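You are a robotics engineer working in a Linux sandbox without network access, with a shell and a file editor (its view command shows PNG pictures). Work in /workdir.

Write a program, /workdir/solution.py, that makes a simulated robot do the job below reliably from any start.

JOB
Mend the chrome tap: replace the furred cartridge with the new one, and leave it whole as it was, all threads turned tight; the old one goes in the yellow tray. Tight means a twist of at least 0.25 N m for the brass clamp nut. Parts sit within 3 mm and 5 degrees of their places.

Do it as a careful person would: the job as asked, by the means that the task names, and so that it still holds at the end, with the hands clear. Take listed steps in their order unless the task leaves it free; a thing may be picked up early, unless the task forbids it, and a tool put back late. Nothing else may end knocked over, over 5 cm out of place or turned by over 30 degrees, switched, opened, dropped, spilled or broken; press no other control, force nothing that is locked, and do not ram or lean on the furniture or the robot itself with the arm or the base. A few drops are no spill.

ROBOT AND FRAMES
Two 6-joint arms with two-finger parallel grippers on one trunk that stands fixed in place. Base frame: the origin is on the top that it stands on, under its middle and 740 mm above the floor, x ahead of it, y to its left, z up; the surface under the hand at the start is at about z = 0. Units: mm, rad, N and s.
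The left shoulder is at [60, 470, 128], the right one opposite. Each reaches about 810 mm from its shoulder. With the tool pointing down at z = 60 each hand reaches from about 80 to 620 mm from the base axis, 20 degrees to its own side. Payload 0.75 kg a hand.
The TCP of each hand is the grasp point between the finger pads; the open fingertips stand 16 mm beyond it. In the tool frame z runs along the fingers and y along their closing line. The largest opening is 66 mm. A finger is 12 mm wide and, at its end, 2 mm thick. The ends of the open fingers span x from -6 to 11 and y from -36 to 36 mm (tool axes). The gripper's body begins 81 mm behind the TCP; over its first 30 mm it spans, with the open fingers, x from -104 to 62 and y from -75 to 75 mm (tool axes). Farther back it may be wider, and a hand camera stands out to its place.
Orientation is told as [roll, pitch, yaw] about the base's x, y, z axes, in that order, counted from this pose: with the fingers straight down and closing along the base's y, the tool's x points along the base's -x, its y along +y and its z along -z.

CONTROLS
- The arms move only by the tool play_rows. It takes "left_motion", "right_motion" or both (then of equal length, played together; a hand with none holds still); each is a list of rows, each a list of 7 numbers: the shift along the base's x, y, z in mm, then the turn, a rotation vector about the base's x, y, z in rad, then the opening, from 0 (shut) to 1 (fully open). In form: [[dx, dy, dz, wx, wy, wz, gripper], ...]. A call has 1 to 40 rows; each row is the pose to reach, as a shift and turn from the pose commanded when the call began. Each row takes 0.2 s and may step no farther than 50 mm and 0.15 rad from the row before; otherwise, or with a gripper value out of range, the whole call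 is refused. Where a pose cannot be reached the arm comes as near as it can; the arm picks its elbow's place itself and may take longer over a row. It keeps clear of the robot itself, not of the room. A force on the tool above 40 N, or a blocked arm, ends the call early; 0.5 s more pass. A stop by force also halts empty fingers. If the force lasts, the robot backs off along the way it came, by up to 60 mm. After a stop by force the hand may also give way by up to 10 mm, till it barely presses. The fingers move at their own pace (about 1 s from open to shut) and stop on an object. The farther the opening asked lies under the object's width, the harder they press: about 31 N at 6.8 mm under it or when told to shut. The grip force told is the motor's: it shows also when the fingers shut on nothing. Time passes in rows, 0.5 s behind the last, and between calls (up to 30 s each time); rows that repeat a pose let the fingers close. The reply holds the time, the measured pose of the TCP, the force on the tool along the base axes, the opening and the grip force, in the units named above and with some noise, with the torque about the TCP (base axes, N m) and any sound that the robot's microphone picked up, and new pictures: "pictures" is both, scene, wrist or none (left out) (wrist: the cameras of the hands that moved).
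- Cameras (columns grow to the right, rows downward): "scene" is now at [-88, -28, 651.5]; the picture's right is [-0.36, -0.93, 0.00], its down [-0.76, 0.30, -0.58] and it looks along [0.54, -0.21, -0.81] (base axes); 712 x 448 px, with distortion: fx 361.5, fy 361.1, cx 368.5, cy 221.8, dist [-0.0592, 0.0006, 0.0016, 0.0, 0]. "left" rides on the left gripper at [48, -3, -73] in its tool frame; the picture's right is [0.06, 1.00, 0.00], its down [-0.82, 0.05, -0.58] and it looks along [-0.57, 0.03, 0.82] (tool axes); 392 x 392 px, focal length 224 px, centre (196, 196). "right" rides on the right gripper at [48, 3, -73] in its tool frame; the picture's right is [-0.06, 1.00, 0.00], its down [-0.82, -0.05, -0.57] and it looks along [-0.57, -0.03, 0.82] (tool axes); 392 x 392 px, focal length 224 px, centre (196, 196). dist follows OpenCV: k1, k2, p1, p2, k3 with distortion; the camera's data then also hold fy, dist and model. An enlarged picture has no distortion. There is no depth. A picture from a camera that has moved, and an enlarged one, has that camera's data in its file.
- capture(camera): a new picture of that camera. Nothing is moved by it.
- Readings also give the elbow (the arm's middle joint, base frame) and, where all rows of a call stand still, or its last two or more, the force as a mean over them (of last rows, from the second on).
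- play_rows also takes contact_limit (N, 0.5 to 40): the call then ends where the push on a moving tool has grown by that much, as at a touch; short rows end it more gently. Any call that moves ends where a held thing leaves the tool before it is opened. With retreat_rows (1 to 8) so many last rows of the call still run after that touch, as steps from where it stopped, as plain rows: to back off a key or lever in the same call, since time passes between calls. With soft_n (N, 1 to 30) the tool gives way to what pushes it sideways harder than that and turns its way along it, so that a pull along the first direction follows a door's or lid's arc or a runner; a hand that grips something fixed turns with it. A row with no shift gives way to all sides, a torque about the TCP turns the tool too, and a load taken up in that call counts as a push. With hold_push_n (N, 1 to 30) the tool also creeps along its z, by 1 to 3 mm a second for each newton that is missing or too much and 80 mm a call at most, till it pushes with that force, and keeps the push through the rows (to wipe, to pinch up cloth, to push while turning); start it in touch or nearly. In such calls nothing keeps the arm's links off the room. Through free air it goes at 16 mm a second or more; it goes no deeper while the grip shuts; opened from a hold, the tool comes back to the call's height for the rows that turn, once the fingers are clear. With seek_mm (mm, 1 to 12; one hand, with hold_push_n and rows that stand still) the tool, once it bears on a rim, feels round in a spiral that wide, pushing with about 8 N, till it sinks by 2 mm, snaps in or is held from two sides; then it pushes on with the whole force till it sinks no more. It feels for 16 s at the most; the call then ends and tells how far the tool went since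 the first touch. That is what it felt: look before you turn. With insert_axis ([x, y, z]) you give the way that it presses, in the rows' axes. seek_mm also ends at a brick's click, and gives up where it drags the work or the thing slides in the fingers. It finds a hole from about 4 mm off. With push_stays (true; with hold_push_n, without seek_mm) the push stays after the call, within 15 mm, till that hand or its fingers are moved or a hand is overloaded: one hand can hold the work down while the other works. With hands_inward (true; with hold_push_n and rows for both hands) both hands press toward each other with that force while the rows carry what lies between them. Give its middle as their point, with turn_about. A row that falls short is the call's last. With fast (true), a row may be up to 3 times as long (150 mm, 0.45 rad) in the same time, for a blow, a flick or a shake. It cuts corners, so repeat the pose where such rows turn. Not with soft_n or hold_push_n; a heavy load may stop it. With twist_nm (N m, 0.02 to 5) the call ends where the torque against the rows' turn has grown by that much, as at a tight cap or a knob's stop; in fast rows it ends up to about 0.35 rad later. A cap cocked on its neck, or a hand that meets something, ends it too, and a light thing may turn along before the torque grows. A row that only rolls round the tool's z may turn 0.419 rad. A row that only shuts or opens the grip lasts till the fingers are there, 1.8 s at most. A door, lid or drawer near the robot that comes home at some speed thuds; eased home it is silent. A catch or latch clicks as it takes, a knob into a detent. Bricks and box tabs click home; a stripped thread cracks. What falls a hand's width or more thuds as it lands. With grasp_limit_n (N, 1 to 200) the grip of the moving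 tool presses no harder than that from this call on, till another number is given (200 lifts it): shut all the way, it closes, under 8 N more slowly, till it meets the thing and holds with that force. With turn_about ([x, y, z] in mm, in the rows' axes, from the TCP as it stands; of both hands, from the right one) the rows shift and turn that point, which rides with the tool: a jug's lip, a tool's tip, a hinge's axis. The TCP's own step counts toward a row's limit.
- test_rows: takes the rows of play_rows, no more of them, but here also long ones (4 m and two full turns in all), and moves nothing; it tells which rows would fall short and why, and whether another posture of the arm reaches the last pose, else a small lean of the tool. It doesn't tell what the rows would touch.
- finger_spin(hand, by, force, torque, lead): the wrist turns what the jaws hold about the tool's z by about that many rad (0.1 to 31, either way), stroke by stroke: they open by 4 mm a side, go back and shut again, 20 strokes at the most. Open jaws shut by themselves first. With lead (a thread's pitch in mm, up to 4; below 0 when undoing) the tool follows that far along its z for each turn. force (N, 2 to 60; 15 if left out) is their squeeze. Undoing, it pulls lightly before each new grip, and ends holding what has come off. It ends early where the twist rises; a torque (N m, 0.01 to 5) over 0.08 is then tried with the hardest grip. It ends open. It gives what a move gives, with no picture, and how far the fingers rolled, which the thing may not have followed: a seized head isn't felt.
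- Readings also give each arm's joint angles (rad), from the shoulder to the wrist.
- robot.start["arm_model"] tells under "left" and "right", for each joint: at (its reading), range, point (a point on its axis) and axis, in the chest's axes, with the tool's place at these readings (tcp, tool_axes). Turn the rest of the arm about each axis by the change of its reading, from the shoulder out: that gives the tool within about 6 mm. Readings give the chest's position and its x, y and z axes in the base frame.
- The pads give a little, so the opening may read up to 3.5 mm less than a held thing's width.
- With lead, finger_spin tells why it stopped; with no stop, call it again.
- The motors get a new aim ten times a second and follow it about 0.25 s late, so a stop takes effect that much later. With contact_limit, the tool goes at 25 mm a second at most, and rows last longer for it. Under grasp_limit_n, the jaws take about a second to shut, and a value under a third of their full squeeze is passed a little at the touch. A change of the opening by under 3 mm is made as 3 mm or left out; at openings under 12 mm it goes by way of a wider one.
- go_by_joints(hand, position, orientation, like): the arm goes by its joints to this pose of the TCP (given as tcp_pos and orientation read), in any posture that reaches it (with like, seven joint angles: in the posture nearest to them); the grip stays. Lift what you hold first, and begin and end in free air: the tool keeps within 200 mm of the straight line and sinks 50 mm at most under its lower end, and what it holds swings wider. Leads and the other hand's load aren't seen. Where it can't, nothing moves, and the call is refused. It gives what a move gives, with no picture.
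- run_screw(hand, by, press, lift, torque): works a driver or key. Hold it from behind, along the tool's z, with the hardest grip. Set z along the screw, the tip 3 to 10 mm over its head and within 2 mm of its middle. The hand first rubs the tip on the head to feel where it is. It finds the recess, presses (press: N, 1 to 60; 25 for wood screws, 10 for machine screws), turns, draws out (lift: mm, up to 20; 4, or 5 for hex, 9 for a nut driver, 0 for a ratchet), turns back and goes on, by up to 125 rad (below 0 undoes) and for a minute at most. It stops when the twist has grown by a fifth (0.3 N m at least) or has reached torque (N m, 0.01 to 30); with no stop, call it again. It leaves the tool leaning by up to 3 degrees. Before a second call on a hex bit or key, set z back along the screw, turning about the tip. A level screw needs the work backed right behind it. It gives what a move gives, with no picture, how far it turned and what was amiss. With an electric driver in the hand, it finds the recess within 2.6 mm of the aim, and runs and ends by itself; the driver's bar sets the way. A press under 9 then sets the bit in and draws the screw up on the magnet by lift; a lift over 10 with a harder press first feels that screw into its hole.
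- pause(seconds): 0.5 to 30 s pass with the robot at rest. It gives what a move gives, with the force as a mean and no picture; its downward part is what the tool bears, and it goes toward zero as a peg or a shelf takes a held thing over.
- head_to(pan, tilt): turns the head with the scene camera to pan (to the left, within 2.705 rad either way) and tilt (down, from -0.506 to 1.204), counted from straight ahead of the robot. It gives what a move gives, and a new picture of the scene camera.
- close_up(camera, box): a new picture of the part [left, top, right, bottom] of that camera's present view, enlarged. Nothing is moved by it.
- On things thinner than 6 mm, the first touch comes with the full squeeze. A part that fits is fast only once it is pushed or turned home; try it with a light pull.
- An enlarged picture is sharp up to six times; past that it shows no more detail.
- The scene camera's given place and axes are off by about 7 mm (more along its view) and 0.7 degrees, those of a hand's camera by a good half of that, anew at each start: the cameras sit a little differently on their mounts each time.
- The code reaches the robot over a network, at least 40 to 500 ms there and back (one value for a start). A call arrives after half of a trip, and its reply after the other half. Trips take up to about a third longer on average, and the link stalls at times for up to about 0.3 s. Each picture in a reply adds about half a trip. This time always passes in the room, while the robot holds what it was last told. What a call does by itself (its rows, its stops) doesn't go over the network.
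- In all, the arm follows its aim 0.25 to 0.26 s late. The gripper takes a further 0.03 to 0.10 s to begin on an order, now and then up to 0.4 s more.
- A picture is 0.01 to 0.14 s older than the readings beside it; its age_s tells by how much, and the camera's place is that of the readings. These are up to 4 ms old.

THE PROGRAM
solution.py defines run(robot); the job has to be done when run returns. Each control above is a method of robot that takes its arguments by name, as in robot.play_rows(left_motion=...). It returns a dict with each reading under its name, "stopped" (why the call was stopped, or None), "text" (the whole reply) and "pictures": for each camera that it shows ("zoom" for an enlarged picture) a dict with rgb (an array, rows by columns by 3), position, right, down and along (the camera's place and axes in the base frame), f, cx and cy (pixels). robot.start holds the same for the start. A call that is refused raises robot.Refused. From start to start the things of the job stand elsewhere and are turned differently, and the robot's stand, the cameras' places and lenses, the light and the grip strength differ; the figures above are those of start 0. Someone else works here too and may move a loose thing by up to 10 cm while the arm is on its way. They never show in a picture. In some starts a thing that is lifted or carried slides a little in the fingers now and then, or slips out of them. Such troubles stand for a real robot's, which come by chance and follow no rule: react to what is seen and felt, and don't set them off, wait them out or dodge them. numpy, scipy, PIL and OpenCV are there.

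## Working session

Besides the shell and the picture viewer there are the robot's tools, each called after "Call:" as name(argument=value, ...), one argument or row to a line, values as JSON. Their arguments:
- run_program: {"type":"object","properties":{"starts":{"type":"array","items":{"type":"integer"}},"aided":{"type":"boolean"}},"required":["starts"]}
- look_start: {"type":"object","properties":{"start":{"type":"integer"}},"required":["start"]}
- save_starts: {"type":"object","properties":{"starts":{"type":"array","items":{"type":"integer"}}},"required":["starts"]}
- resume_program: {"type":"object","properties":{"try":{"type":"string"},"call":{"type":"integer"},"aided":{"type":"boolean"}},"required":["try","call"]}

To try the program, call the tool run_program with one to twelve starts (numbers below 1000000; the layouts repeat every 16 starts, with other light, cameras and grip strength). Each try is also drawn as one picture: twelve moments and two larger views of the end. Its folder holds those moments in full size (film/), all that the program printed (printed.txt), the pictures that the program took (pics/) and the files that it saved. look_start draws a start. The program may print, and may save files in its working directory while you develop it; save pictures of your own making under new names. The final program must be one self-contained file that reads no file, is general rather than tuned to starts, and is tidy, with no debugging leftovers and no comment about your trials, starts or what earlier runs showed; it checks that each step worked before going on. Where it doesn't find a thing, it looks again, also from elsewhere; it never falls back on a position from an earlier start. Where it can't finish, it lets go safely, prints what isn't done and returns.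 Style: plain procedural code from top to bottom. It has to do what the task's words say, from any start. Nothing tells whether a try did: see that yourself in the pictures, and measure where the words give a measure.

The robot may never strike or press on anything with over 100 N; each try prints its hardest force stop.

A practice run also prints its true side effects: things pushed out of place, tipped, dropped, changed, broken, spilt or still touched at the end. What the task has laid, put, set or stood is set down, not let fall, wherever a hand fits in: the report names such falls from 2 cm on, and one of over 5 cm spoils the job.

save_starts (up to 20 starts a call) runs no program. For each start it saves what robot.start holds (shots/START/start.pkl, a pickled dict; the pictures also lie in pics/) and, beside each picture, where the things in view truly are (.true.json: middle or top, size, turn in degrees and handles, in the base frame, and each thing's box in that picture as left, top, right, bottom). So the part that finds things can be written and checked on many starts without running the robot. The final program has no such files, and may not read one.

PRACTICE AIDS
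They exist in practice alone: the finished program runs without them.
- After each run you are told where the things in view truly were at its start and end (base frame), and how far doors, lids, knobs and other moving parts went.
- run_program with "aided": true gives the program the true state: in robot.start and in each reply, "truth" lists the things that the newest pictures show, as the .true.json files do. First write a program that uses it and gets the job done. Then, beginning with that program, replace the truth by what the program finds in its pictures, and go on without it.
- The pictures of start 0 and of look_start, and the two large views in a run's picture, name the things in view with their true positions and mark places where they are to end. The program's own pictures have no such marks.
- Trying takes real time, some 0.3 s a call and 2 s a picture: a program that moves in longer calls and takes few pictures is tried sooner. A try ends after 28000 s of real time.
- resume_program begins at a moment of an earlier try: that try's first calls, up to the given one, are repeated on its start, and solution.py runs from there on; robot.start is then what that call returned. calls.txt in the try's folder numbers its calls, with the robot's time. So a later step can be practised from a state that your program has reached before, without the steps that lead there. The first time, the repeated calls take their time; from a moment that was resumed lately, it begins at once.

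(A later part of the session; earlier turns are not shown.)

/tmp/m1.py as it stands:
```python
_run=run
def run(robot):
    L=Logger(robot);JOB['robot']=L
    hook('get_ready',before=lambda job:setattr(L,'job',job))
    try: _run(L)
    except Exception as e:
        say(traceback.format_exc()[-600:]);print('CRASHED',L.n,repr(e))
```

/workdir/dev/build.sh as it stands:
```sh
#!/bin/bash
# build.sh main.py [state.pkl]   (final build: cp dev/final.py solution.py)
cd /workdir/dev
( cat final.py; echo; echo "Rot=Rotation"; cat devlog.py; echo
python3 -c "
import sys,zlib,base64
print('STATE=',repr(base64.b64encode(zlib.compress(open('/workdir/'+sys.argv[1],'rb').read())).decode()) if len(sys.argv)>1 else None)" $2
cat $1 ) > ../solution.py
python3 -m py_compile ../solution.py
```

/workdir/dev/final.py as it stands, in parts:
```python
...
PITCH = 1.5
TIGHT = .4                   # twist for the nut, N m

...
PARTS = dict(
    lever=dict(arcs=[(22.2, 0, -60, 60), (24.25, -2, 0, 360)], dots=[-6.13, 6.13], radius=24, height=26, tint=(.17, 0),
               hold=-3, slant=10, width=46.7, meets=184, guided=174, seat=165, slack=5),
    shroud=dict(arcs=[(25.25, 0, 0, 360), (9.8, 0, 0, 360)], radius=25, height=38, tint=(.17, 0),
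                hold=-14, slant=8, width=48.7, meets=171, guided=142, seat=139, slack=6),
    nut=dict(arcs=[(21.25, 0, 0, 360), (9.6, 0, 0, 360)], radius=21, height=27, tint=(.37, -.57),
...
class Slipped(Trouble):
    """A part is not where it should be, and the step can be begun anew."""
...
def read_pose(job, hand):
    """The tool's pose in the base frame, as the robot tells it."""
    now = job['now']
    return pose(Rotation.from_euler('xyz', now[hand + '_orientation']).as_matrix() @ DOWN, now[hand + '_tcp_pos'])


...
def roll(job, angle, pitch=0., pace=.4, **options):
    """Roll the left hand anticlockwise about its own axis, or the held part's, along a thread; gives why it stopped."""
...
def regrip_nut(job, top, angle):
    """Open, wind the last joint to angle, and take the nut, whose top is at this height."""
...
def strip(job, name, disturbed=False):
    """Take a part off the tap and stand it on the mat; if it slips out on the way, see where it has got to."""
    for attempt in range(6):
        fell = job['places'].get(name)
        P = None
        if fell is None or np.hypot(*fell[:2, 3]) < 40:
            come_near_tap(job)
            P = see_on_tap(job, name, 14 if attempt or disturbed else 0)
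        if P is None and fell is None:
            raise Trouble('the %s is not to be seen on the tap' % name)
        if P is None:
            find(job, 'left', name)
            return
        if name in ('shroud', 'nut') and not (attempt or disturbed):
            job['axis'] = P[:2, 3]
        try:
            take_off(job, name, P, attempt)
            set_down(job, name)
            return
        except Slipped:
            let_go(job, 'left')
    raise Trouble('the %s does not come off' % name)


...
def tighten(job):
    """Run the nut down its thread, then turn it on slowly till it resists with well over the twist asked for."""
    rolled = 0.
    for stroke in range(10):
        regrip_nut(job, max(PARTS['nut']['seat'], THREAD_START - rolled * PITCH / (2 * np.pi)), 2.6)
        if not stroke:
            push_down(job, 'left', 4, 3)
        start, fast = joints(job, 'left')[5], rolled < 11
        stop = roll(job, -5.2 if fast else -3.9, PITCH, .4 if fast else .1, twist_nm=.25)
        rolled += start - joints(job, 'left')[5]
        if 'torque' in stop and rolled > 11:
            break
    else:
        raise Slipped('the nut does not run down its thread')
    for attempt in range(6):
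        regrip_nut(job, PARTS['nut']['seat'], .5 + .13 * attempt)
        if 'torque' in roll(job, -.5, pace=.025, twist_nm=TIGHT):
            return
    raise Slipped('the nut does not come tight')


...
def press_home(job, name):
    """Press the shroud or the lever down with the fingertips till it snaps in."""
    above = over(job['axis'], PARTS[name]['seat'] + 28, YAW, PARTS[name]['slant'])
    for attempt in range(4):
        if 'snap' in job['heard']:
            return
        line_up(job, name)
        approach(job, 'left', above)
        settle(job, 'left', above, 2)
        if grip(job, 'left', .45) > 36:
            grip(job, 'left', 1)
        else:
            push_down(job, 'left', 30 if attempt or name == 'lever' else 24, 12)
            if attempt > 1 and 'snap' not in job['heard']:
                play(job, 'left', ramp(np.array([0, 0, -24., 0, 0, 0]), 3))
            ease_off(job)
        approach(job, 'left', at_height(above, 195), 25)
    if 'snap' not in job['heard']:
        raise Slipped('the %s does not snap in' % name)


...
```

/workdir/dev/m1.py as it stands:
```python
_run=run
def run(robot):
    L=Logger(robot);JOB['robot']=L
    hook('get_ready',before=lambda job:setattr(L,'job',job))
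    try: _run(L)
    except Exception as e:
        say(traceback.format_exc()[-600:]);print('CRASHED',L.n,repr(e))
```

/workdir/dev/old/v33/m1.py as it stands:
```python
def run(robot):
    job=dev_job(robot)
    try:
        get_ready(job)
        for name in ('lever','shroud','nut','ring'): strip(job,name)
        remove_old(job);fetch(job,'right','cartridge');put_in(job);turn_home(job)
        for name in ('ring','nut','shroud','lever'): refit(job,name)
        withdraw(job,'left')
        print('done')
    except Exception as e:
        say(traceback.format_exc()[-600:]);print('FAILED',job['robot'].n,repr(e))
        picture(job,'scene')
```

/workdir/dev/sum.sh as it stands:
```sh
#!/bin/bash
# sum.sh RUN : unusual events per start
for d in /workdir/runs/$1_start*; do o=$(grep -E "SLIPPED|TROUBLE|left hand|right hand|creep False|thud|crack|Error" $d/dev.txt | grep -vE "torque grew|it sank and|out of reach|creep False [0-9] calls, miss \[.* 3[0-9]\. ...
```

Call:
resume_program(
  try="049_start153",
  call=469,
  aided=true,
)

```text
start 153: the program ran to its end; ended at 675 s after 33 calls; force stops 0; side effects: none; picture: runs/054_start153/film.png
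truly, at the start (base frame, mm): new cartridge middle [377.0, -180.0, 49.0], turned -136.0 degrees; chrome shroud middle [390.0, 40.0, 120.0], turned -90.0 degrees; chrome tap lever middle [357.0, 40.0, 152.0], turned -90.0 degrees; yellow tray top [250.0, -175.0, 13.0], turned -90.0 degrees; yellow tray middle [250.0, -175.0, 24.0], turned -90.0 degrees; mixer tap body middle [344.0, 40.0, 62.0], turned -90.0 degrees; plumbing job board middle [350.0, 40.0, 14.0], turned -90.0 degrees; tap leaflet middle [620.0, 40.0, 133.0], turned -90.0 degrees
truly, at the end (base frame, mm): new cartridge middle [390.0, 42.0, 118.0], turned -90.0 degrees; red thrust ring middle [390.0, 41.0, 124.0], turned -51.0 degrees; brass clamp nut middle [390.0, 41.0, 119.0], turned -122.0 degrees; chrome shroud middle [391.0, 275.0, 28.0], turned -89.0 degrees; chrome tap lever middle [262.0, 274.0, 22.0], turned -88.0 degrees; furred cartridge middle [254.0, -184.0, 26.0], turned 18.0 degrees; yellow tray top [250.0, -175.0, 13.0], turned -90.0 degrees; mixer tap body middle [344.0, 41.0, 62.0], turned -90.0 degrees; plumbing job board middle [350.0, 40.0, 14.0], turned -90.0 degrees; tap leaflet middle [620.0, 40.0, 133.0], turned -90.0 degrees; yellow tray middle [250.0, -175.0, 24.0], turned -90.0 degrees
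[(0.22, -116, -90, 40.8), (0.27, -116, -90, 40.5), (0.16, -116, -90, 40.5), (0.17, -116, -90, 40.1), (0.37, -116, -90, 40.1), (0.49, -117, -90, 40.1), (0.63, -117, -90, 40.1), (0.64, -118, -90, 39.8), (0.69, -118, -90, 39.8), (0.71, -119, -90, 39.8), (0.75, -120, -90, 40.1), (0.82, -121, -90, 40.1), (0.88, -121, -90, 40.1), (0.92, -122, -90, 40.1), (0.89, -122, -90, 40.5), (0.95, -122, -90, 40.5), (0.89, -122, -90, 40.5), (0.87, -122, -90, 40.8)]
```

```bash
cd /workdir/dev; python3 - <<'E'
s=open('final.py').read()
old=s[s.index("    for attempt in range(6):\n        regrip_nut(job, PARTS['nut']['seat'], .5 + .13 * attempt)"):s.index("    raise Slipped('the nut does not come tight')")]
new='''    for attempt in range(4):
        regrip_nut(job, PARTS['nut']['seat'], .5 + .13 * attempt)
        for _ in range(24):
            roll(job, -.025)
            if -read_pose(job, 'left')[:3, 2] @ job['now']['left_wrist_torque'] > TIGHT:
                return
'''
s=s.replace(old,new)
s=s.replace("TIGHT = .4                   # twist for the nut, N m","TIGHT = .5                   # twist for the nut, N m; about .1 of it is the wrist's own friction")
s=s.replace('"""Run the nut down its thread, then turn it on slowly till it resists with well over the twist asked for."""','"""Run the nut down its thread, then turn it on in small steps till it resists with well over the twist asked for."""')
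open('final.py','w').write(s)
E
python3 lint.py; sed -n '/^def tighten/,/^def check_seat/p' final.py; ./build.sh m1.py
```

```text
unused []
1480 lines, longest [(125, 609), (125, 1378), (127, 566), (128, 464), (129, 624), (129, 778)]
def tighten(job):
    """Run the nut down its thread, then turn it on in small steps till it resists with well over the twist asked for."""
    rolled = 0.
    for stroke in range(10):
        regrip_nut(job, max(PARTS['nut']['seat'], THREAD_START - rolled * PITCH / (2 * np.pi)), 2.6)
        if not stroke:
            push_down(job, 'left', 4, 3)
        start, fast = joints(job, 'left')[5], rolled < 11
        stop = roll(job, -5.2 if fast else -3.9, PITCH, .4 if fast else .1, twist_nm=.25)
        rolled += start - joints(job, 'left')[5]
        if 'torque' in stop and rolled > 11:
            break
    else:
        raise Slipped('the nut does not run down its thread')
    for attempt in range(4):
        regrip_nut(job, PARTS['nut']['seat'], .5 + .13 * attempt)
        for _ in range(24):
            roll(job, -.025)
            if -read_pose(job, 'left')[:3, 2] @ job['now']['left_wrist_torque'] > TIGHT:
                return
    raise Slipped('the nut does not come tight')


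def check_seat(job, name, slack, askew):
```

Call:
run_program(
  starts=[158,159,160,161,162,163,164,165,166,167,168,169],
  aided=true,
)

```text
start 158: the program ran to its end; ended at 847 s after 603 calls; force stops 0; side effects: none; picture: runs/055_start158/film.png
truly, at the start (base frame, mm): new cartridge middle [390.0, -106.0, 49.0], turned -72.0 degrees; chrome shroud middle [390.0, 40.0, 120.0], turned -90.0 degrees; chrome tap lever middle [357.0, 40.0, 152.0], turned -90.0 degrees; yellow tray top [250.0, -175.0, 13.0], turned -90.0 degrees; yellow tray middle [250.0, -175.0, 24.0], turned -90.0 degrees; mixer tap body middle [344.0, 40.0, 62.0], turned -90.0 degrees; plumbing job board middle [350.0, 40.0, 14.0], turned -90.0 degrees; tap leaflet middle [620.0, 40.0, 133.0], turned -90.0 degrees
truly, at the end (base frame, mm): new cartridge middle [390.0, 41.0, 118.0], turned -90.0 degrees; chrome shroud middle [390.0, 41.0, 120.0], turned -84.0 degrees; chrome tap lever middle [357.0, 41.0, 152.0], turned -90.0 degrees; furred cartridge middle [257.0, -182.0, 26.0], turned 17.0 degrees; yellow tray top [250.0, -175.0, 13.0], turned -90.0 degrees; yellow tray middle [250.0, -175.0, 24.0], turned -90.0 degrees; mixer tap body middle [343.0, 41.0, 62.0], turned -90.0 degrees; plumbing job board middle [350.0, 40.0, 14.0], turned -90.0 degrees; tap leaflet middle [620.0, 40.0, 133.0], turned -90.0 degrees
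The tap has its new cartridge and is whole again; the old one is in the tray.

start 159: the program ran to its end; ended at 680 s after 601 calls; force stops 0; side effects: none; picture: runs/055_start159/film.png
truly, at the start (base frame, mm): new cartridge middle [367.0, -124.0, 49.0], turned -20.0 degrees; chrome shroud middle [390.0, 40.0, 120.0], turned -90.0 degrees; chrome tap lever middle [357.0, 40.0, 152.0], turned -90.0 degrees; yellow tray top [250.0, -175.0, 13.0], turned -90.0 degrees; yellow tray middle [250.0, -175.0, 24.0], turned -90.0 degrees; mixer tap body middle [344.0, 40.0, 62.0], turned -90.0 degrees; plumbing job board middle [350.0, 40.0, 14.0], turned -90.0 degrees; tap leaflet middle [623.0, 23.0, 133.0], turned -90.0 degrees
truly, at the end (base frame, mm): new cartridge middle [390.0, 41.0, 118.0], turned -90.0 degrees; chrome shroud middle [389.0, 41.0, 120.0], turned -89.0 degrees; chrome tap lever middle [356.0, 41.0, 152.0], turned -90.0 degrees; furred cartridge middle [253.0, -179.0, 26.0], turned 20.0 degrees; yellow tray top [250.0, -175.0, 13.0], turned -90.0 degrees; yellow tray middle [250.0, -175.0, 24.0], turned -90.0 degrees; mixer tap body middle [343.0, 41.0, 62.0], turned -90.0 degrees; plumbing job board middle [350.0, 40.0, 14.0], turned -90.0 degrees
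The tap has its new cartridge and is whole again; the old one is in the tray.

start 160: the program ran to its end; ended at 713 s after 604 calls; force stops 0; side effects: none; picture: runs/055_start160/film.png
truly, at the start (base frame, mm): new cartridge middle [375.0, -184.0, 49.0], turned 120.0 degrees; chrome shroud middle [290.0, 40.0, 120.0], turned -90.0 degrees; chrome tap lever middle [257.0, 40.0, 152.0], turned -90.0 degrees; yellow tray top [150.0, -175.0, 13.0], turned -90.0 degrees; mixer tap body middle [244.0, 40.0, 62.0], turned -90.0 degrees; plumbing job board middle [250.0, 40.0, 14.0], turned -90.0 degrees; yellow tray middle [150.0, -175.0, 24.0], turned -90.0 degrees; tap leaflet middle [520.0, 40.0, 133.0], turned -90.0 degrees
truly, at the end (base frame, mm): new cartridge middle [289.0, 41.0, 118.0], turned 90.0 degrees; chrome shroud middle [289.0, 41.0, 120.0], turned -68.0 degrees; chrome tap lever middle [256.0, 41.0, 152.0], turned -90.0 degrees; furred cartridge middle [159.0, -179.0, 25.0], turned 16.0 degrees; yellow tray top [150.0, -175.0, 13.0], turned -90.0 degrees; yellow tray middle [150.0, -175.0, 24.0], turned -90.0 degrees; mixer tap body middle [243.0, 41.0, 62.0], turned -90.0 degrees; plumbing job board middle [250.0, 40.0, 14.0], turned -90.0 degrees; tap leaflet middle [520.0, 40.0, 133.0], turned -90.0 degrees
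The tap has its new cartridge and is whole again; the old one is in the tray.

start 161: the program ran to its end; ended at 845 s after 672 calls; force stops 0; side effects: none; picture: runs/055_start161/film.png
truly, at the start (base frame, mm): new cartridge middle [405.0, -91.0, 49.0], turned 173.0 degrees; chrome shroud middle [390.0, 40.0, 120.0], turned -90.0 degrees; chrome tap lever middle [357.0, 40.0, 152.0], turned -90.0 degrees; yellow tray top [250.0, -175.0, 13.0], turned -90.0 degrees; yellow tray middle [250.0, -175.0, 24.0], turned -90.0 degrees; mixer tap body middle [344.0, 40.0, 62.0], turned -90.0 degrees; plumbing job board middle [350.0, 40.0, 14.0], turned -90.0 degrees; tap leaflet middle [624.0, 48.0, 133.0], turned -90.0 degrees
truly, at the end (base frame, mm): chrome shroud middle [389.0, 41.0, 120.0], turned -89.0 degrees; chrome tap lever middle [356.0, 41.0, 152.0], turned -89.0 degrees; furred cartridge middle [250.0, -183.0, 26.0], turned 17.0 degrees; yellow tray top [250.0, -175.0, 13.0], turned -90.0 degrees; yellow tray middle [250.0, -175.0, 24.0], turned -90.0 degrees; mixer tap body middle [343.0, 41.0, 62.0], turned -90.0 degrees; plumbing job board middle [350.0, 40.0, 14.0], turned -90.0 degrees; tap leaflet middle [624.0, 48.0, 133.0], turned -90.0 degrees
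The tap has its new cartridge and is whole again; the old one is in the tray.

start 162: the program ran to its end; ended at 731 s after 630 calls; force stops 0; side effects: none; picture: runs/055_start162/film.png
truly, at the start (base frame, mm): new cartridge middle [485.0, -90.0, 49.0], turned -7.0 degrees; chrome shroud middle [390.0, 40.0, 120.0], turned -90.0 degrees; chrome tap lever middle [357.0, 40.0, 152.0], turned -90.0 degrees; yellow tray top [250.0, -175.0, 13.0], turned -90.0 degrees; yellow tray middle [250.0, -175.0, 24.0], turned -90.0 degrees; green work shorts middle [111.0, 795.0, 33.0], its own corners (two of the hem, then the upper outer ends) [[59.0, 803.0, 1.0], [64.0, 686.0, 1.0], [172.0, 672.0, 3.0], [199.0, 821.0, 3.0]], the middle of its top edge [128.0, 716.0, 1.0], 18% lying open; mixer tap body middle [344.0, 40.0, 62.0], turned -90.0 degrees; plumbing job board middle [350.0, 40.0, 14.0], turned -90.0 degrees; tap leaflet middle [620.0, 40.0, 133.0], turned -90.0 degrees
truly, at the end (base frame, mm): chrome shroud middle [389.0, 41.0, 120.0], turned -91.0 degrees; chrome tap lever middle [356.0, 42.0, 152.0], turned -91.0 degrees; furred cartridge middle [252.0, -182.0, 26.0], turned 20.0 degrees; yellow tray top [250.0, -175.0, 13.0], turned -90.0 degrees; yellow tray middle [250.0, -175.0, 24.0], turned -90.0 degrees; mixer tap body middle [343.0, 41.0, 62.0], turned -90.0 degrees; plumbing job board middle [350.0, 40.0, 14.0], turned -90.0 degrees; tap leaflet middle [620.0, 40.0, 133.0], turned -90.0 degrees
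The tap has its new cartridge and is whole again; the old one is in the tray.

start 163: the program ran to its end; ended at 735 s after 597 calls; force stops 0; side effects: none; picture: runs/055_start163/film.png
truly, at the start (base frame, mm): new cartridge middle [335.0, -122.0, 49.0], turned -19.0 degrees; chrome shroud middle [390.0, 40.0, 120.0], turned -90.0 degrees; chrome tap lever middle [357.0, 40.0, 152.0], turned -90.0 degrees; yellow tray top [250.0, -175.0, 13.0], turned -90.0 degrees; mixer tap body middle [344.0, 40.0, 62.0], turned -90.0 degrees; yellow tray middle [250.0, -175.0, 24.0], turned -90.0 degrees; plumbing job board middle [350.0, 40.0, 14.0], turned -90.0 degrees; tap leaflet middle [620.0, 40.0, 133.0], turned -90.0 degrees
truly, at the end (base frame, mm): new cartridge middle [389.0, 41.0, 118.0], turned -91.0 degrees; chrome shroud middle [389.0, 41.0, 120.0], turned -91.0 degrees; chrome tap lever middle [356.0, 41.0, 152.0], turned -90.0 degrees; furred cartridge middle [254.0, -180.0, 26.0], turned 20.0 degrees; yellow tray top [250.0, -175.0, 13.0], turned -90.0 degrees; yellow tray middle [250.0, -175.0, 24.0], turned -90.0 degrees; mixer tap body middle [343.0, 41.0, 62.0], turned -90.0 degrees; plumbing job board middle [350.0, 40.0, 14.0], turned -90.0 degrees; tap leaflet middle [620.0, 40.0, 133.0], turned -90.0 degrees
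The tap has its new cartridge and is whole again; the old one is in the tray.

start 164: the program ran to its end; ended at 781 s after 585 calls; force stops 0; side effects: none; picture: runs/055_start164/film.png
truly, at the start (base frame, mm): new cartridge middle [456.0, -102.0, 49.0], turned -109.0 degrees; chrome shroud middle [390.0, 40.0, 120.0], turned -90.0 degrees; chrome tap lever middle [357.0, 40.0, 152.0], turned -90.0 degrees; yellow tray top [250.0, -175.0, 13.0], turned -90.0 degrees; yellow tray middle [250.0, -175.0, 24.0], turned -90.0 degrees; mixer tap body middle [344.0, 40.0, 62.0], turned -90.0 degrees; plumbing job board middle [350.0, 40.0, 14.0], turned -90.0 degrees; tap leaflet middle [620.0, 40.0, 133.0], turned -90.0 degrees
truly, at the end (base frame, mm): chrome shroud middle [389.0, 41.0, 120.0], turned -90.0 degrees; chrome tap lever middle [356.0, 41.0, 152.0], turned -90.0 degrees; furred cartridge middle [254.0, -181.0, 26.0], turned 20.0 degrees; yellow tray top [250.0, -175.0, 13.0], turned -90.0 degrees; yellow tray middle [250.0, -175.0, 24.0], turned -90.0 degrees; mixer tap body middle [343.0, 41.0, 62.0], turned -90.0 degrees; plumbing job board middle [350.0, 40.0, 14.0], turned -90.0 degrees; tap leaflet middle [620.0, 40.0, 133.0], turned -90.0 degrees
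The tap has its new cartridge and is whole again; the old one is in the tray.

start 165: the program ran to its end; ended at 1071 s after 742 calls; force stops 0; side effects: none; picture: runs/055_start165/film.png
truly, at the start (base frame, mm): new cartridge middle [370.0, -169.0, 49.0], turned -136.0 degrees; chrome shroud middle [290.0, -10.0, 120.0], turned -90.0 degrees; chrome tap lever middle [257.0, -10.0, 152.0], turned -90.0 degrees; yellow tray top [150.0, -225.0, 13.0], turned -90.0 degrees; yellow tray middle [150.0, -225.0, 24.0], turned -90.0 degrees; mixer tap body middle [244.0, -10.0, 62.0], turned -90.0 degrees; tap leaflet middle [520.0, -10.0, 133.0], turned -90.0 degrees; plumbing job board middle [250.0, -10.0, 14.0], turned -90.0 degrees
truly, at the end (base frame, mm): chrome shroud middle [290.0, -9.0, 120.0], turned -89.0 degrees; chrome tap lever middle [257.0, -9.0, 152.0], turned -90.0 degrees; furred cartridge middle [143.0, -239.0, 25.0], turned -159.0 degrees; yellow tray top [150.0, -225.0, 13.0], turned -90.0 degrees; yellow tray middle [150.0, -225.0, 24.0], turned -90.0 degrees; mixer tap body middle [244.0, -9.0, 62.0], turned -90.0 degrees; plumbing job board middle [250.0, -10.0, 14.0], turned -90.0 degrees
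The tap has its new cartridge and is whole again; the old one is in the tray.

start 166: the program ran to its end; ended at 714 s after 601 calls; force stops 0; side effects: none; picture: runs/055_start166/film.png
truly, at the start (base frame, mm): new cartridge middle [453.0, -109.0, 49.0], turned -140.0 degrees; chrome shroud middle [390.0, 40.0, 120.0], turned -90.0 degrees; chrome tap lever middle [357.0, 40.0, 152.0], turned -90.0 degrees; yellow tray top [250.0, -175.0, 13.0], turned -90.0 degrees; yellow tray middle [250.0, -175.0, 24.0], turned -90.0 degrees; mixer tap body middle [344.0, 40.0, 62.0], turned -90.0 degrees; plumbing job board middle [350.0, 40.0, 14.0], turned -90.0 degrees; tap leaflet middle [620.0, 40.0, 133.0], turned -90.0 degrees
truly, at the end (base frame, mm): new cartridge middle [389.0, 42.0, 118.0], turned -90.0 degrees; chrome shroud middle [389.0, 41.0, 120.0], turned -91.0 degrees; chrome tap lever middle [356.0, 41.0, 152.0], turned -90.0 degrees; furred cartridge middle [254.0, -183.0, 26.0], turned 20.0 degrees; yellow tray top [250.0, -175.0, 13.0], turned -90.0 degrees; yellow tray middle [250.0, -175.0, 24.0], turned -90.0 degrees; mixer tap body middle [343.0, 41.0, 62.0], turned -90.0 degrees; plumbing job board middle [350.0, 40.0, 14.0], turned -90.0 degrees; tap leaflet middle [620.0, 40.0, 133.0], turned -90.0 degrees
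The tap has its new cartridge and is whole again; the old one is in the tray.

start 167: the program ran to its end; ended at 676 s after 597 calls; force stops 0; side effects: none; picture: runs/055_start167/film.png
truly, at the start (base frame, mm): new cartridge middle [358.0, -104.0, 49.0], turned -118.0 degrees; chrome shroud middle [390.0, 40.0, 120.0], turned -90.0 degrees; chrome tap lever middle [357.0, 40.0, 152.0], turned -90.0 degrees; yellow tray top [250.0, -175.0, 13.0], turned -90.0 degrees; yellow tray middle [250.0, -175.0, 24.0], turned -90.0 degrees; mixer tap body middle [344.0, 40.0, 62.0], turned -90.0 degrees; plumbing job board middle [350.0, 40.0, 14.0], turned -90.0 degrees; tap leaflet middle [620.0, 40.0, 133.0], turned -90.0 degrees
truly, at the end (base frame, mm): new cartridge middle [389.0, 41.0, 118.0], turned -90.0 degrees; chrome shroud middle [389.0, 41.0, 120.0], turned -88.0 degrees; chrome tap lever middle [356.0, 41.0, 152.0], turned -90.0 degrees; furred cartridge middle [251.0, -185.0, 26.0], turned 19.0 degrees; yellow tray top [250.0, -175.0, 13.0], turned -90.0 degrees; yellow tray middle [250.0, -175.0, 24.0], turned -90.0 degrees; mixer tap body middle [343.0, 41.0, 62.0], turned -90.0 degrees; plumbing job board middle [350.0, 40.0, 14.0], turned -90.0 degrees; tap leaflet middle [620.0, 40.0, 133.0], turned -90.0 degrees
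The tap has its new cartridge and is whole again; the old one is in the tray.

start 168: the program ran to its end; ended at 709 s after 624 calls; force stops 0; side effects: none; picture: runs/055_start168/film.png
truly, at the start (base frame, mm): new cartridge middle [364.0, -189.0, 49.0], turned -81.0 degrees; chrome shroud middle [390.0, 40.0, 120.0], turned -90.0 degrees; chrome tap lever middle [357.0, 40.0, 152.0], turned -90.0 degrees; yellow tray top [250.0, -175.0, 13.0], turned -90.0 degrees; yellow tray middle [250.0, -175.0, 24.0], turned -90.0 degrees; mixer tap body middle [344.0, 40.0, 62.0], turned -90.0 degrees; green work shorts middle [111.0, 795.0, 33.0], its own corners (two of the hem, then the upper outer ends) [[59.0, 803.0, 1.0], [64.0, 686.0, 1.0], [172.0, 672.0, 3.0], [199.0, 821.0, 3.0]], the middle of its top edge [128.0, 716.0, 1.0], 18% lying open; plumbing job board middle [350.0, 40.0, 14.0], turned -90.0 degrees; tap leaflet middle [625.0, 46.0, 133.0], turned -90.0 degrees
truly, at the end (base frame, mm): chrome shroud middle [389.0, 41.0, 120.0], turned -90.0 degrees; chrome tap lever middle [356.0, 41.0, 152.0], turned -90.0 degrees; furred cartridge middle [245.0, -186.0, 26.0], turned -159.0 degrees; yellow tray top [250.0, -175.0, 13.0], turned -90.0 degrees; yellow tray middle [250.0, -175.0, 24.0], turned -90.0 degrees; mixer tap body middle [343.0, 41.0, 62.0], turned -90.0 degrees; plumbing job board middle [350.0, 40.0, 14.0], turned -90.0 degrees
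The tap has its new cartridge and is whole again; the old one is in the tray.

start 169: the program ran to its end; ended at 775 s after 608 calls; force stops 0; side effects: none; picture: runs/055_start169/film.png
truly, at the start (base frame, mm): new cartridge middle [377.0, -180.0, 49.0], turned -136.0 degrees; chrome shroud middle [390.0, 40.0, 120.0], turned -90.0 degrees; chrome tap lever middle [357.0, 40.0, 152.0], turned -90.0 degrees; yellow tray top [250.0, -175.0, 13.0], turned -90.0 degrees; yellow tray middle [250.0, -175.0, 24.0], turned -90.0 degrees; mixer tap body middle [344.0, 40.0, 62.0], turned -90.0 degrees; plumbing job board middle [350.0, 40.0, 14.0], turned -90.0 degrees; tap leaflet middle [620.0, 40.0, 133.0], turned -90.0 degrees
truly, at the end (base frame, mm): new cartridge middle [389.0, 41.0, 118.0], turned -89.0 degrees; chrome shroud middle [389.0, 41.0, 120.0], turned -91.0 degrees; chrome tap lever middle [356.0, 41.0, 152.0], turned -89.0 degrees; furred cartridge middle [254.0, -185.0, 26.0], turned 19.0 degrees; yellow tray top [250.0, -175.0, 13.0], turned -90.0 degrees; yellow tray middle [250.0, -175.0, 24.0], turned -90.0 degrees; mixer tap body middle [343.0, 41.0, 62.0], turned -90.0 degrees; plumbing job board middle [350.0, 40.0, 14.0], turned -90.0 degrees; tap leaflet middle [620.0, 40.0, 133.0], turned -90.0 degrees
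The tap has its new cartridge and is whole again; the old one is in the tray.
```

```bash
cd /workdir; dev/sum.sh 055; for d in runs/055_start*; do echo "${d##*start}: $(sed -n '/== tighten/,/== refit shroud/p' $d/dev.txt | grep 'roll -0.0' | sed 's/.*Tz \([^ ]*\).*/\1/' | tr '\n' ' ') | $(sed -n '/== press_home lever/,$p' $d/dev.txt | grep -E 'fit lever|push' | sed -E 's/.*fit lever.*yaw (-?[0-9]+) seen.* y(-?[0-9]+) t.*/\1(\2)/; s/.*push ([0-9]+).*/P\1/' | tr '\n' ' ')"; done; echo; grep -E "== (strip|refit|set_down|put_on|press_home|find left) shroud|fit shroud|grip shroud" runs/055_start160/dev.txt | cut -c1-140
```

```text
-- 160
298   creep False 10 calls, miss [-0.1  0.2 -7.6] Fz 7.6
-- 161
313   creep False 9 calls, miss [ 0. -0. -7.] Fz 8.8
-- 163
294   creep False 8 calls, miss [ 0.1  0.3 -7.3] Fz 7.6
562   creep False 9 calls, miss [ 0.   0.  -4.7] Fz 7.8
-- 164
296   creep False 10 calls, miss [ 0.1 -0.1 -7.8] Fz 9.4
-- 165
434 !! stopped in row 5 (left hand): the held thing left the tool; the commanded pose is now the measured one
434 !! SLIPPED the nut slipped out of the fingers
678 !! stopped in row 5 (left hand): the held thing left the tool; the commanded pose is now the measured one
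678 !! SLIPPED the lever slipped out of the fingers
-- 166
297   creep False 9 calls, miss [ 0.3  0.  -6.7] Fz 8.9
-- 169
584   creep False 13 calls, miss [-0.4  1.  -4.3] Fz 11.5
158: 0.32 0.41 0.52  | -0(-90) P30 -0(-90) 
159: 0.27 0.52  | 0(-90) P30 -0(-90) 
160: 0.22 0.41 0.65  | 1(-90) P30 1(-90) 
161: 0.23 0.39 0.66  | 2(-89) P30 2(-89) 
162: 0.15 0.35 0.4 0.3 0.31 0.25 0.18 0.1 0.21 0.4 0.47 0.57  | 0(-91) P30 -0(-91) 
163: 0.27 0.51  | 5(-86) 0(-90) P30 0(-90) 
164: 0.17 0.45 0.6  | 1(-90) P30 0(-90) 
165: 0.22 0.33 0.33 0.45 0.4 0.22 0.2 0.17 0.23 0.26 0.29 0.31 0.42 0.43 0.5 0.55  | 1(-90) P30 1(-90) 
166: 0.21 0.37 0.38 0.3 0.29 0.15 0.15 0.2 0.36 0.52  | 1(-90) P30 1(-90) 
167: 0.23 0.47 0.46 0.42 0.38 0.35 0.33 0.24 0.1 0.16 0.36 0.43 0.56  | 1(-90) P30 0(-90) 
168: 0.3 0.48 0.7  | 1(-89) P30 0(-90) 
169: 0.21 0.46 0.61  | 2(-89) P30 2(-89) 

86 == strip shroud
90   fit shroud (3, 3, 0) [  1.1  -0.4 139. ] lean [ 0. -0.] yaw 0 seen 0.79 | T  [290, 40, 120] y-90 t0
97 grip shroud p [  3.6  -2.6 122.9] o [ -0.   -7.6 -34.6] F [-0.3, -2.3, 3.9] Tz 0.03 w 48.6 q6 0.46
107   fit shroud (10, 2, 10) [  0.7  -1.2 212.6] lean [-0.9  1.4] yaw -35 seen 0.95 | T  [290, 40, 193] y-90 t2
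107 == set_down shroud
113   fit shroud (10, 2, 10) [ -1.3 236.9  67.3] lean [0.5 0.4] yaw -35 seen 0.95 | T  [289, 278, 48] y-90 t0
467 == refit shroud
467 == find left shroud
471   fit shroud (30, 30, 0) [  0.6 235.   47. ] lean [ 0. -0.] yaw -0 seen 0.99 | T  [290, 277, 28] y-90 t0
474   fit shroud (10, 10, 0) [ -1.9 224.4  47. ] lean [-0.  0.] yaw 0 seen 0.33 | T  [268, 186, 28] y-80 t0
474 == find left shroud
478   fit shroud (30, 30, 0) [  3.9 203.4  47. ] lean [0. 0.] yaw -0 seen 0.45 | T  [268, 186, 28] y-80 t0
485   fit shroud (30, 30, 0) [-20.2 144.8  47. ] lean [ 0. -0.] yaw -0 seen 0.98 | T  [268, 186, 28] y-80 t0
488   fit shroud (10, 10, 0) [-20.  144.7  47. ] lean [ 0. -0.] yaw 0 seen 0.97 | T  [268, 186, 28] y-80 t0
492 grip shroud p [-16.8 142.4  31.5] o [  0.2  -7.5 -50.1] F [-0.3, 0.2, 1.4] Tz -0.03 w 48.8 q6 0.03
495   fit shroud (10, 2, 10) [-20.  147.4  93.8] lean [ 0.2 -0.4] yaw -50 seen 0.92 | T  [268, 189, 75] y-80 t1
495 == put_on shroud
499   fit shroud (10, 2, 10) [-31.8  38.2 237.1] lean [-0.2 -0.4] yaw -35 seen 0.94 | T  [257, 80, 217] y-65 t0
503   fit shroud (10, 2, 10) [  1.4  -1.9 180.9] lean [ 0.5 -0.7] yaw -35 seen 0.94 | T  [290, 40, 161] y-66 t1
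526   fit shroud (10, 2, 10) [  0.8  -0.8 140.5] lean [0.1 0.3] yaw -35 seen 0.85 | T  [289, 41, 121] y-66 t0
531 == press_home shroud
534   fit shroud (0.7, 0.7, 6.0) [  1.4  -0.8 139.6] lean [-0. -0.] yaw -0 seen 0.86 | T  [289, 41, 121] y-66 t0
546   fit shroud (0.7, 0.7, 3.0) [  1.1  -0.5 138.6] lean [ 0. -0.] yaw -0 seen 0.85 | T  [289, 41, 120] y-68 t0
```

```bash
cd /workdir; sed -n '/== tighten/,/== refit shroud/p' runs/055_start167/dev.txt | tail -20 | cut -c1-150; sed -n '/== tighten/,/== refit shroud/p' runs/055_start165/dev.txt | tail -22 | cut -c1-150 | awk 'NR<5||NR%2'; python3 - <<'E'
import json,glob
for d in sorted(glob.glob('/workdir/runs/055_start*')):
    g=[json.loads(l)['r'].get('left_grasp_force',0) for l in open(d+'/log.jsonl')]
    print(d[-3:],sorted(g)[-30],end='; ')
E
```

```text
437 roll -5.20 p [ -4.7   1.8 128. ] o [ -0.5  -0.8 157.9] F [6.4, -8.3, 1.0] Tz 0.09 w 39.9 q6 -2.59
445 grip nut p [  0.    4.1 127.1] o [ 0.1 -0.1 95.3] F [-2.7, 2.2, 4.2] Tz 0.03 w 39.9 q6 2.59
446 !! stopped in row 36 (left hand): the torque grew by the amount asked; the commanded pose is now the measured one
446 roll -3.90 p [ -0.2  -5.1 126.1] o [  -0.6   -0.3 -101. ] F [5.1, -6.2, 2.7] Tz -0.51 w 39.9 q6 -0.83
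455 grip nut p [  3.2  -1.6 129.5] o [ -0.   -0.1 -24.5] F [12.2, -15.8, 3.8] Tz -0.02 w 41.1 q6 0.50
456 roll -0.03 p [  3.1  -1.5 129.5] o [ -0.   -0.1 -24.5] F [10.3, -14.3, 1.9] Tz 0.23 w 41.1 q6 0.50
457 roll -0.03 p [  3.   -1.6 129.5] o [ -0.1  -0.1 -24.6] F [7.7, -12.5, 0.0] Tz 0.47 w 41.1 q6 0.50
458 roll -0.03 p [  3.   -1.5 129.6] o [ -0.3  -0.1 -26.2] F [5.9, -9.9, 0.5] Tz 0.46 w 41.1 q6 0.47
459 roll -0.03 p [  2.8  -1.6 129.7] o [ -0.2  -0.1 -28. ] F [7.6, -9.5, 0.3] Tz 0.42 w 41.1 q6 0.44
460 roll -0.03 p [  2.9  -1.7 129.7] o [ -0.4  -0.1 -29.3] F [7.0, -9.9, 0.3] Tz 0.38 w 41.1 q6 0.41
461 roll -0.03 p [  3.   -1.8 129.7] o [ -0.4  -0.3 -31.1] F [0.8, -2.5, -1.1] Tz 0.35 w 41.1 q6 0.38
462 roll -0.03 p [  2.8  -1.8 129.8] o [ -0.4  -0.3 -32.9] F [-4.8, 4.4, -0.3] Tz 0.33 w 40.8 q6 0.35
463 roll -0.03 p [  2.6  -1.8 129.9] o [ -0.4  -0.3 -34.8] F [-4.0, 3.5, -1.7] Tz 0.24 w 40.5 q6 0.32
464 roll -0.03 p [  2.9  -2.3 129.8] o [ -0.4  -0.4 -36.7] F [7.4, -10.9, 0.8] Tz 0.1 w 40.5 q6 0.28
465 roll -0.03 p [  2.6  -2.1 129.8] o [ -0.4  -0.3 -38.1] F [7.1, -10.3, 3.5] Tz 0.16 w 40.2 q6 0.26
466 roll -0.03 p [  2.8  -2.3 129.9] o [ -0.4  -0.4 -38.5] F [8.9, -12.2, 0.4] Tz 0.36 w 40.2 q6 0.25
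467 roll -0.03 p [  2.8  -2.3 129.9] o [ -0.4  -0.4 -39.2] F [7.6, -11.4, -0.1] Tz 0.43 w 40.2 q6 0.24
468 roll -0.03 p [  2.7  -2.2 129.8] o [ -0.5  -0.3 -39.9] F [8.4, -13.0, 2.6] Tz 0.56 w 40.2 q6 0.23
475   fit nut (0.7, 0.7, 3.0) [  1.   -0.6 132. ] lean [-0.  0.] yaw -0 seen 0.90 | T  [389, 42, 119] y-115 t0
476 == refit shroud
549 grip nut p [  0.6   4.3 127.9] o [ 0.2 -0.  84.2] F [3.1, -6.0, -0.1] Tz -0.04 w 40.3 q6 2.59
550 !! stopped in row 31 (left hand): the torque grew by the amount asked; the commanded pose is now the measured one
550 roll -3.90 p [  0.5  -3.9 127.7] o [ -0.2  -0.3 -83.7] F [0.7, -3.1, 2.3] Tz -0.3 w 40.1 q6 -0.34
555 grip nut p [  5.5  -3.7 127.9] o [ -0.2  -0.1 -35.5] F [-8.6, 17.3, 0.4] Tz 0.03 w 41.2 q6 0.50
556 roll -0.03 p [  5.5  -3.7 127.9] o [ -0.2  -0.1 -35.6] F [-2.8, 3.6, 2.6] Tz 0.22 w 41.2 q6 0.49
558 roll -0.03 p [  6.   -4.4 127.8] o [ -0.4  -0.2 -37.5] F [3.1, -7.0, 9.9] Tz 0.33 w 41.2 q6 0.46
560 roll -0.03 p [  6.   -4.7 127.7] o [ -0.5  -0.4 -40. ] F [-2.0, 1.1, 3.4] Tz 0.4 w 41.2 q6 0.41
562 roll -0.03 p [  6.1  -5.9 127.8] o [ -0.7  -0.6 -44.1] F [-5.7, 7.7, 1.1] Tz 0.2 w 40.5 q6 0.34
564 roll -0.03 p [  6.3  -6.7 127.8] o [ -0.8  -0.9 -46.9] F [-0.2, -1.5, 4.0] Tz 0.23 w 40.1 q6 0.29
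566 roll -0.03 p [  6.   -6.9 127.6] o [ -0.8  -0.9 -49.2] F [6.2, -14.1, 9.5] Tz 0.29 w 40.1 q6 0.25
568 roll -0.03 p [  5.7  -6.8 127.4] o [ -0.8  -0.9 -51.6] F [4.6, -11.0, 7.3] Tz 0.42 w 39.9 q6 0.21
570 roll -0.03 p [  5.6  -6.9 127.2] o [ -0.9  -0.9 -53.9] F [-2.9, 3.5, 0.2] Tz 0.5 w 39.9 q6 0.17
578   fit nut (0.7, 0.7, 3.0) [  1.3  -0.7 131.3] lean [-0. -0.] yaw -0 seen 0.82 | T  [290, -9, 119] y-97 t0
158 33.1; 159 33.2; 160 33.2; 161 33.2; 162 33.1; 163 33.1; 164 33.2; 165 31.3; 166 33.1; 167 33.1; 168 33.2; 169 33.2; 
```

```bash
cd /workdir/dev; python3 - <<'E'
s=open('final.py').read()
a="job['now']['left_wrist_torque'] > TIGHT:"
assert s.count(a)==1
s=s.replace(a,"job['now']['left_wrist_torque'] > TIGHT - .03 * attempt:")
open('final.py','w').write(s)
E
python3 lint.py; cp final.py ../solution.py; cp final.py old/final_v56.py; python3 -m py_compile ../solution.py; grep -nE "truth|open\(|pickle|import |debug|trial|start[0-9]| run [0-9]" ../solution.py
```

```text
unused []
1480 lines, longest [(125, 609), (125, 1378), (127, 566), (128, 464), (129, 624), (129, 778)]
8:import cv2
9:import numpy as np
10:from scipy.ndimage import map_coordinates
11:from scipy.optimize import least_squares
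12:from scipy.spatial.transform import Rotation
```

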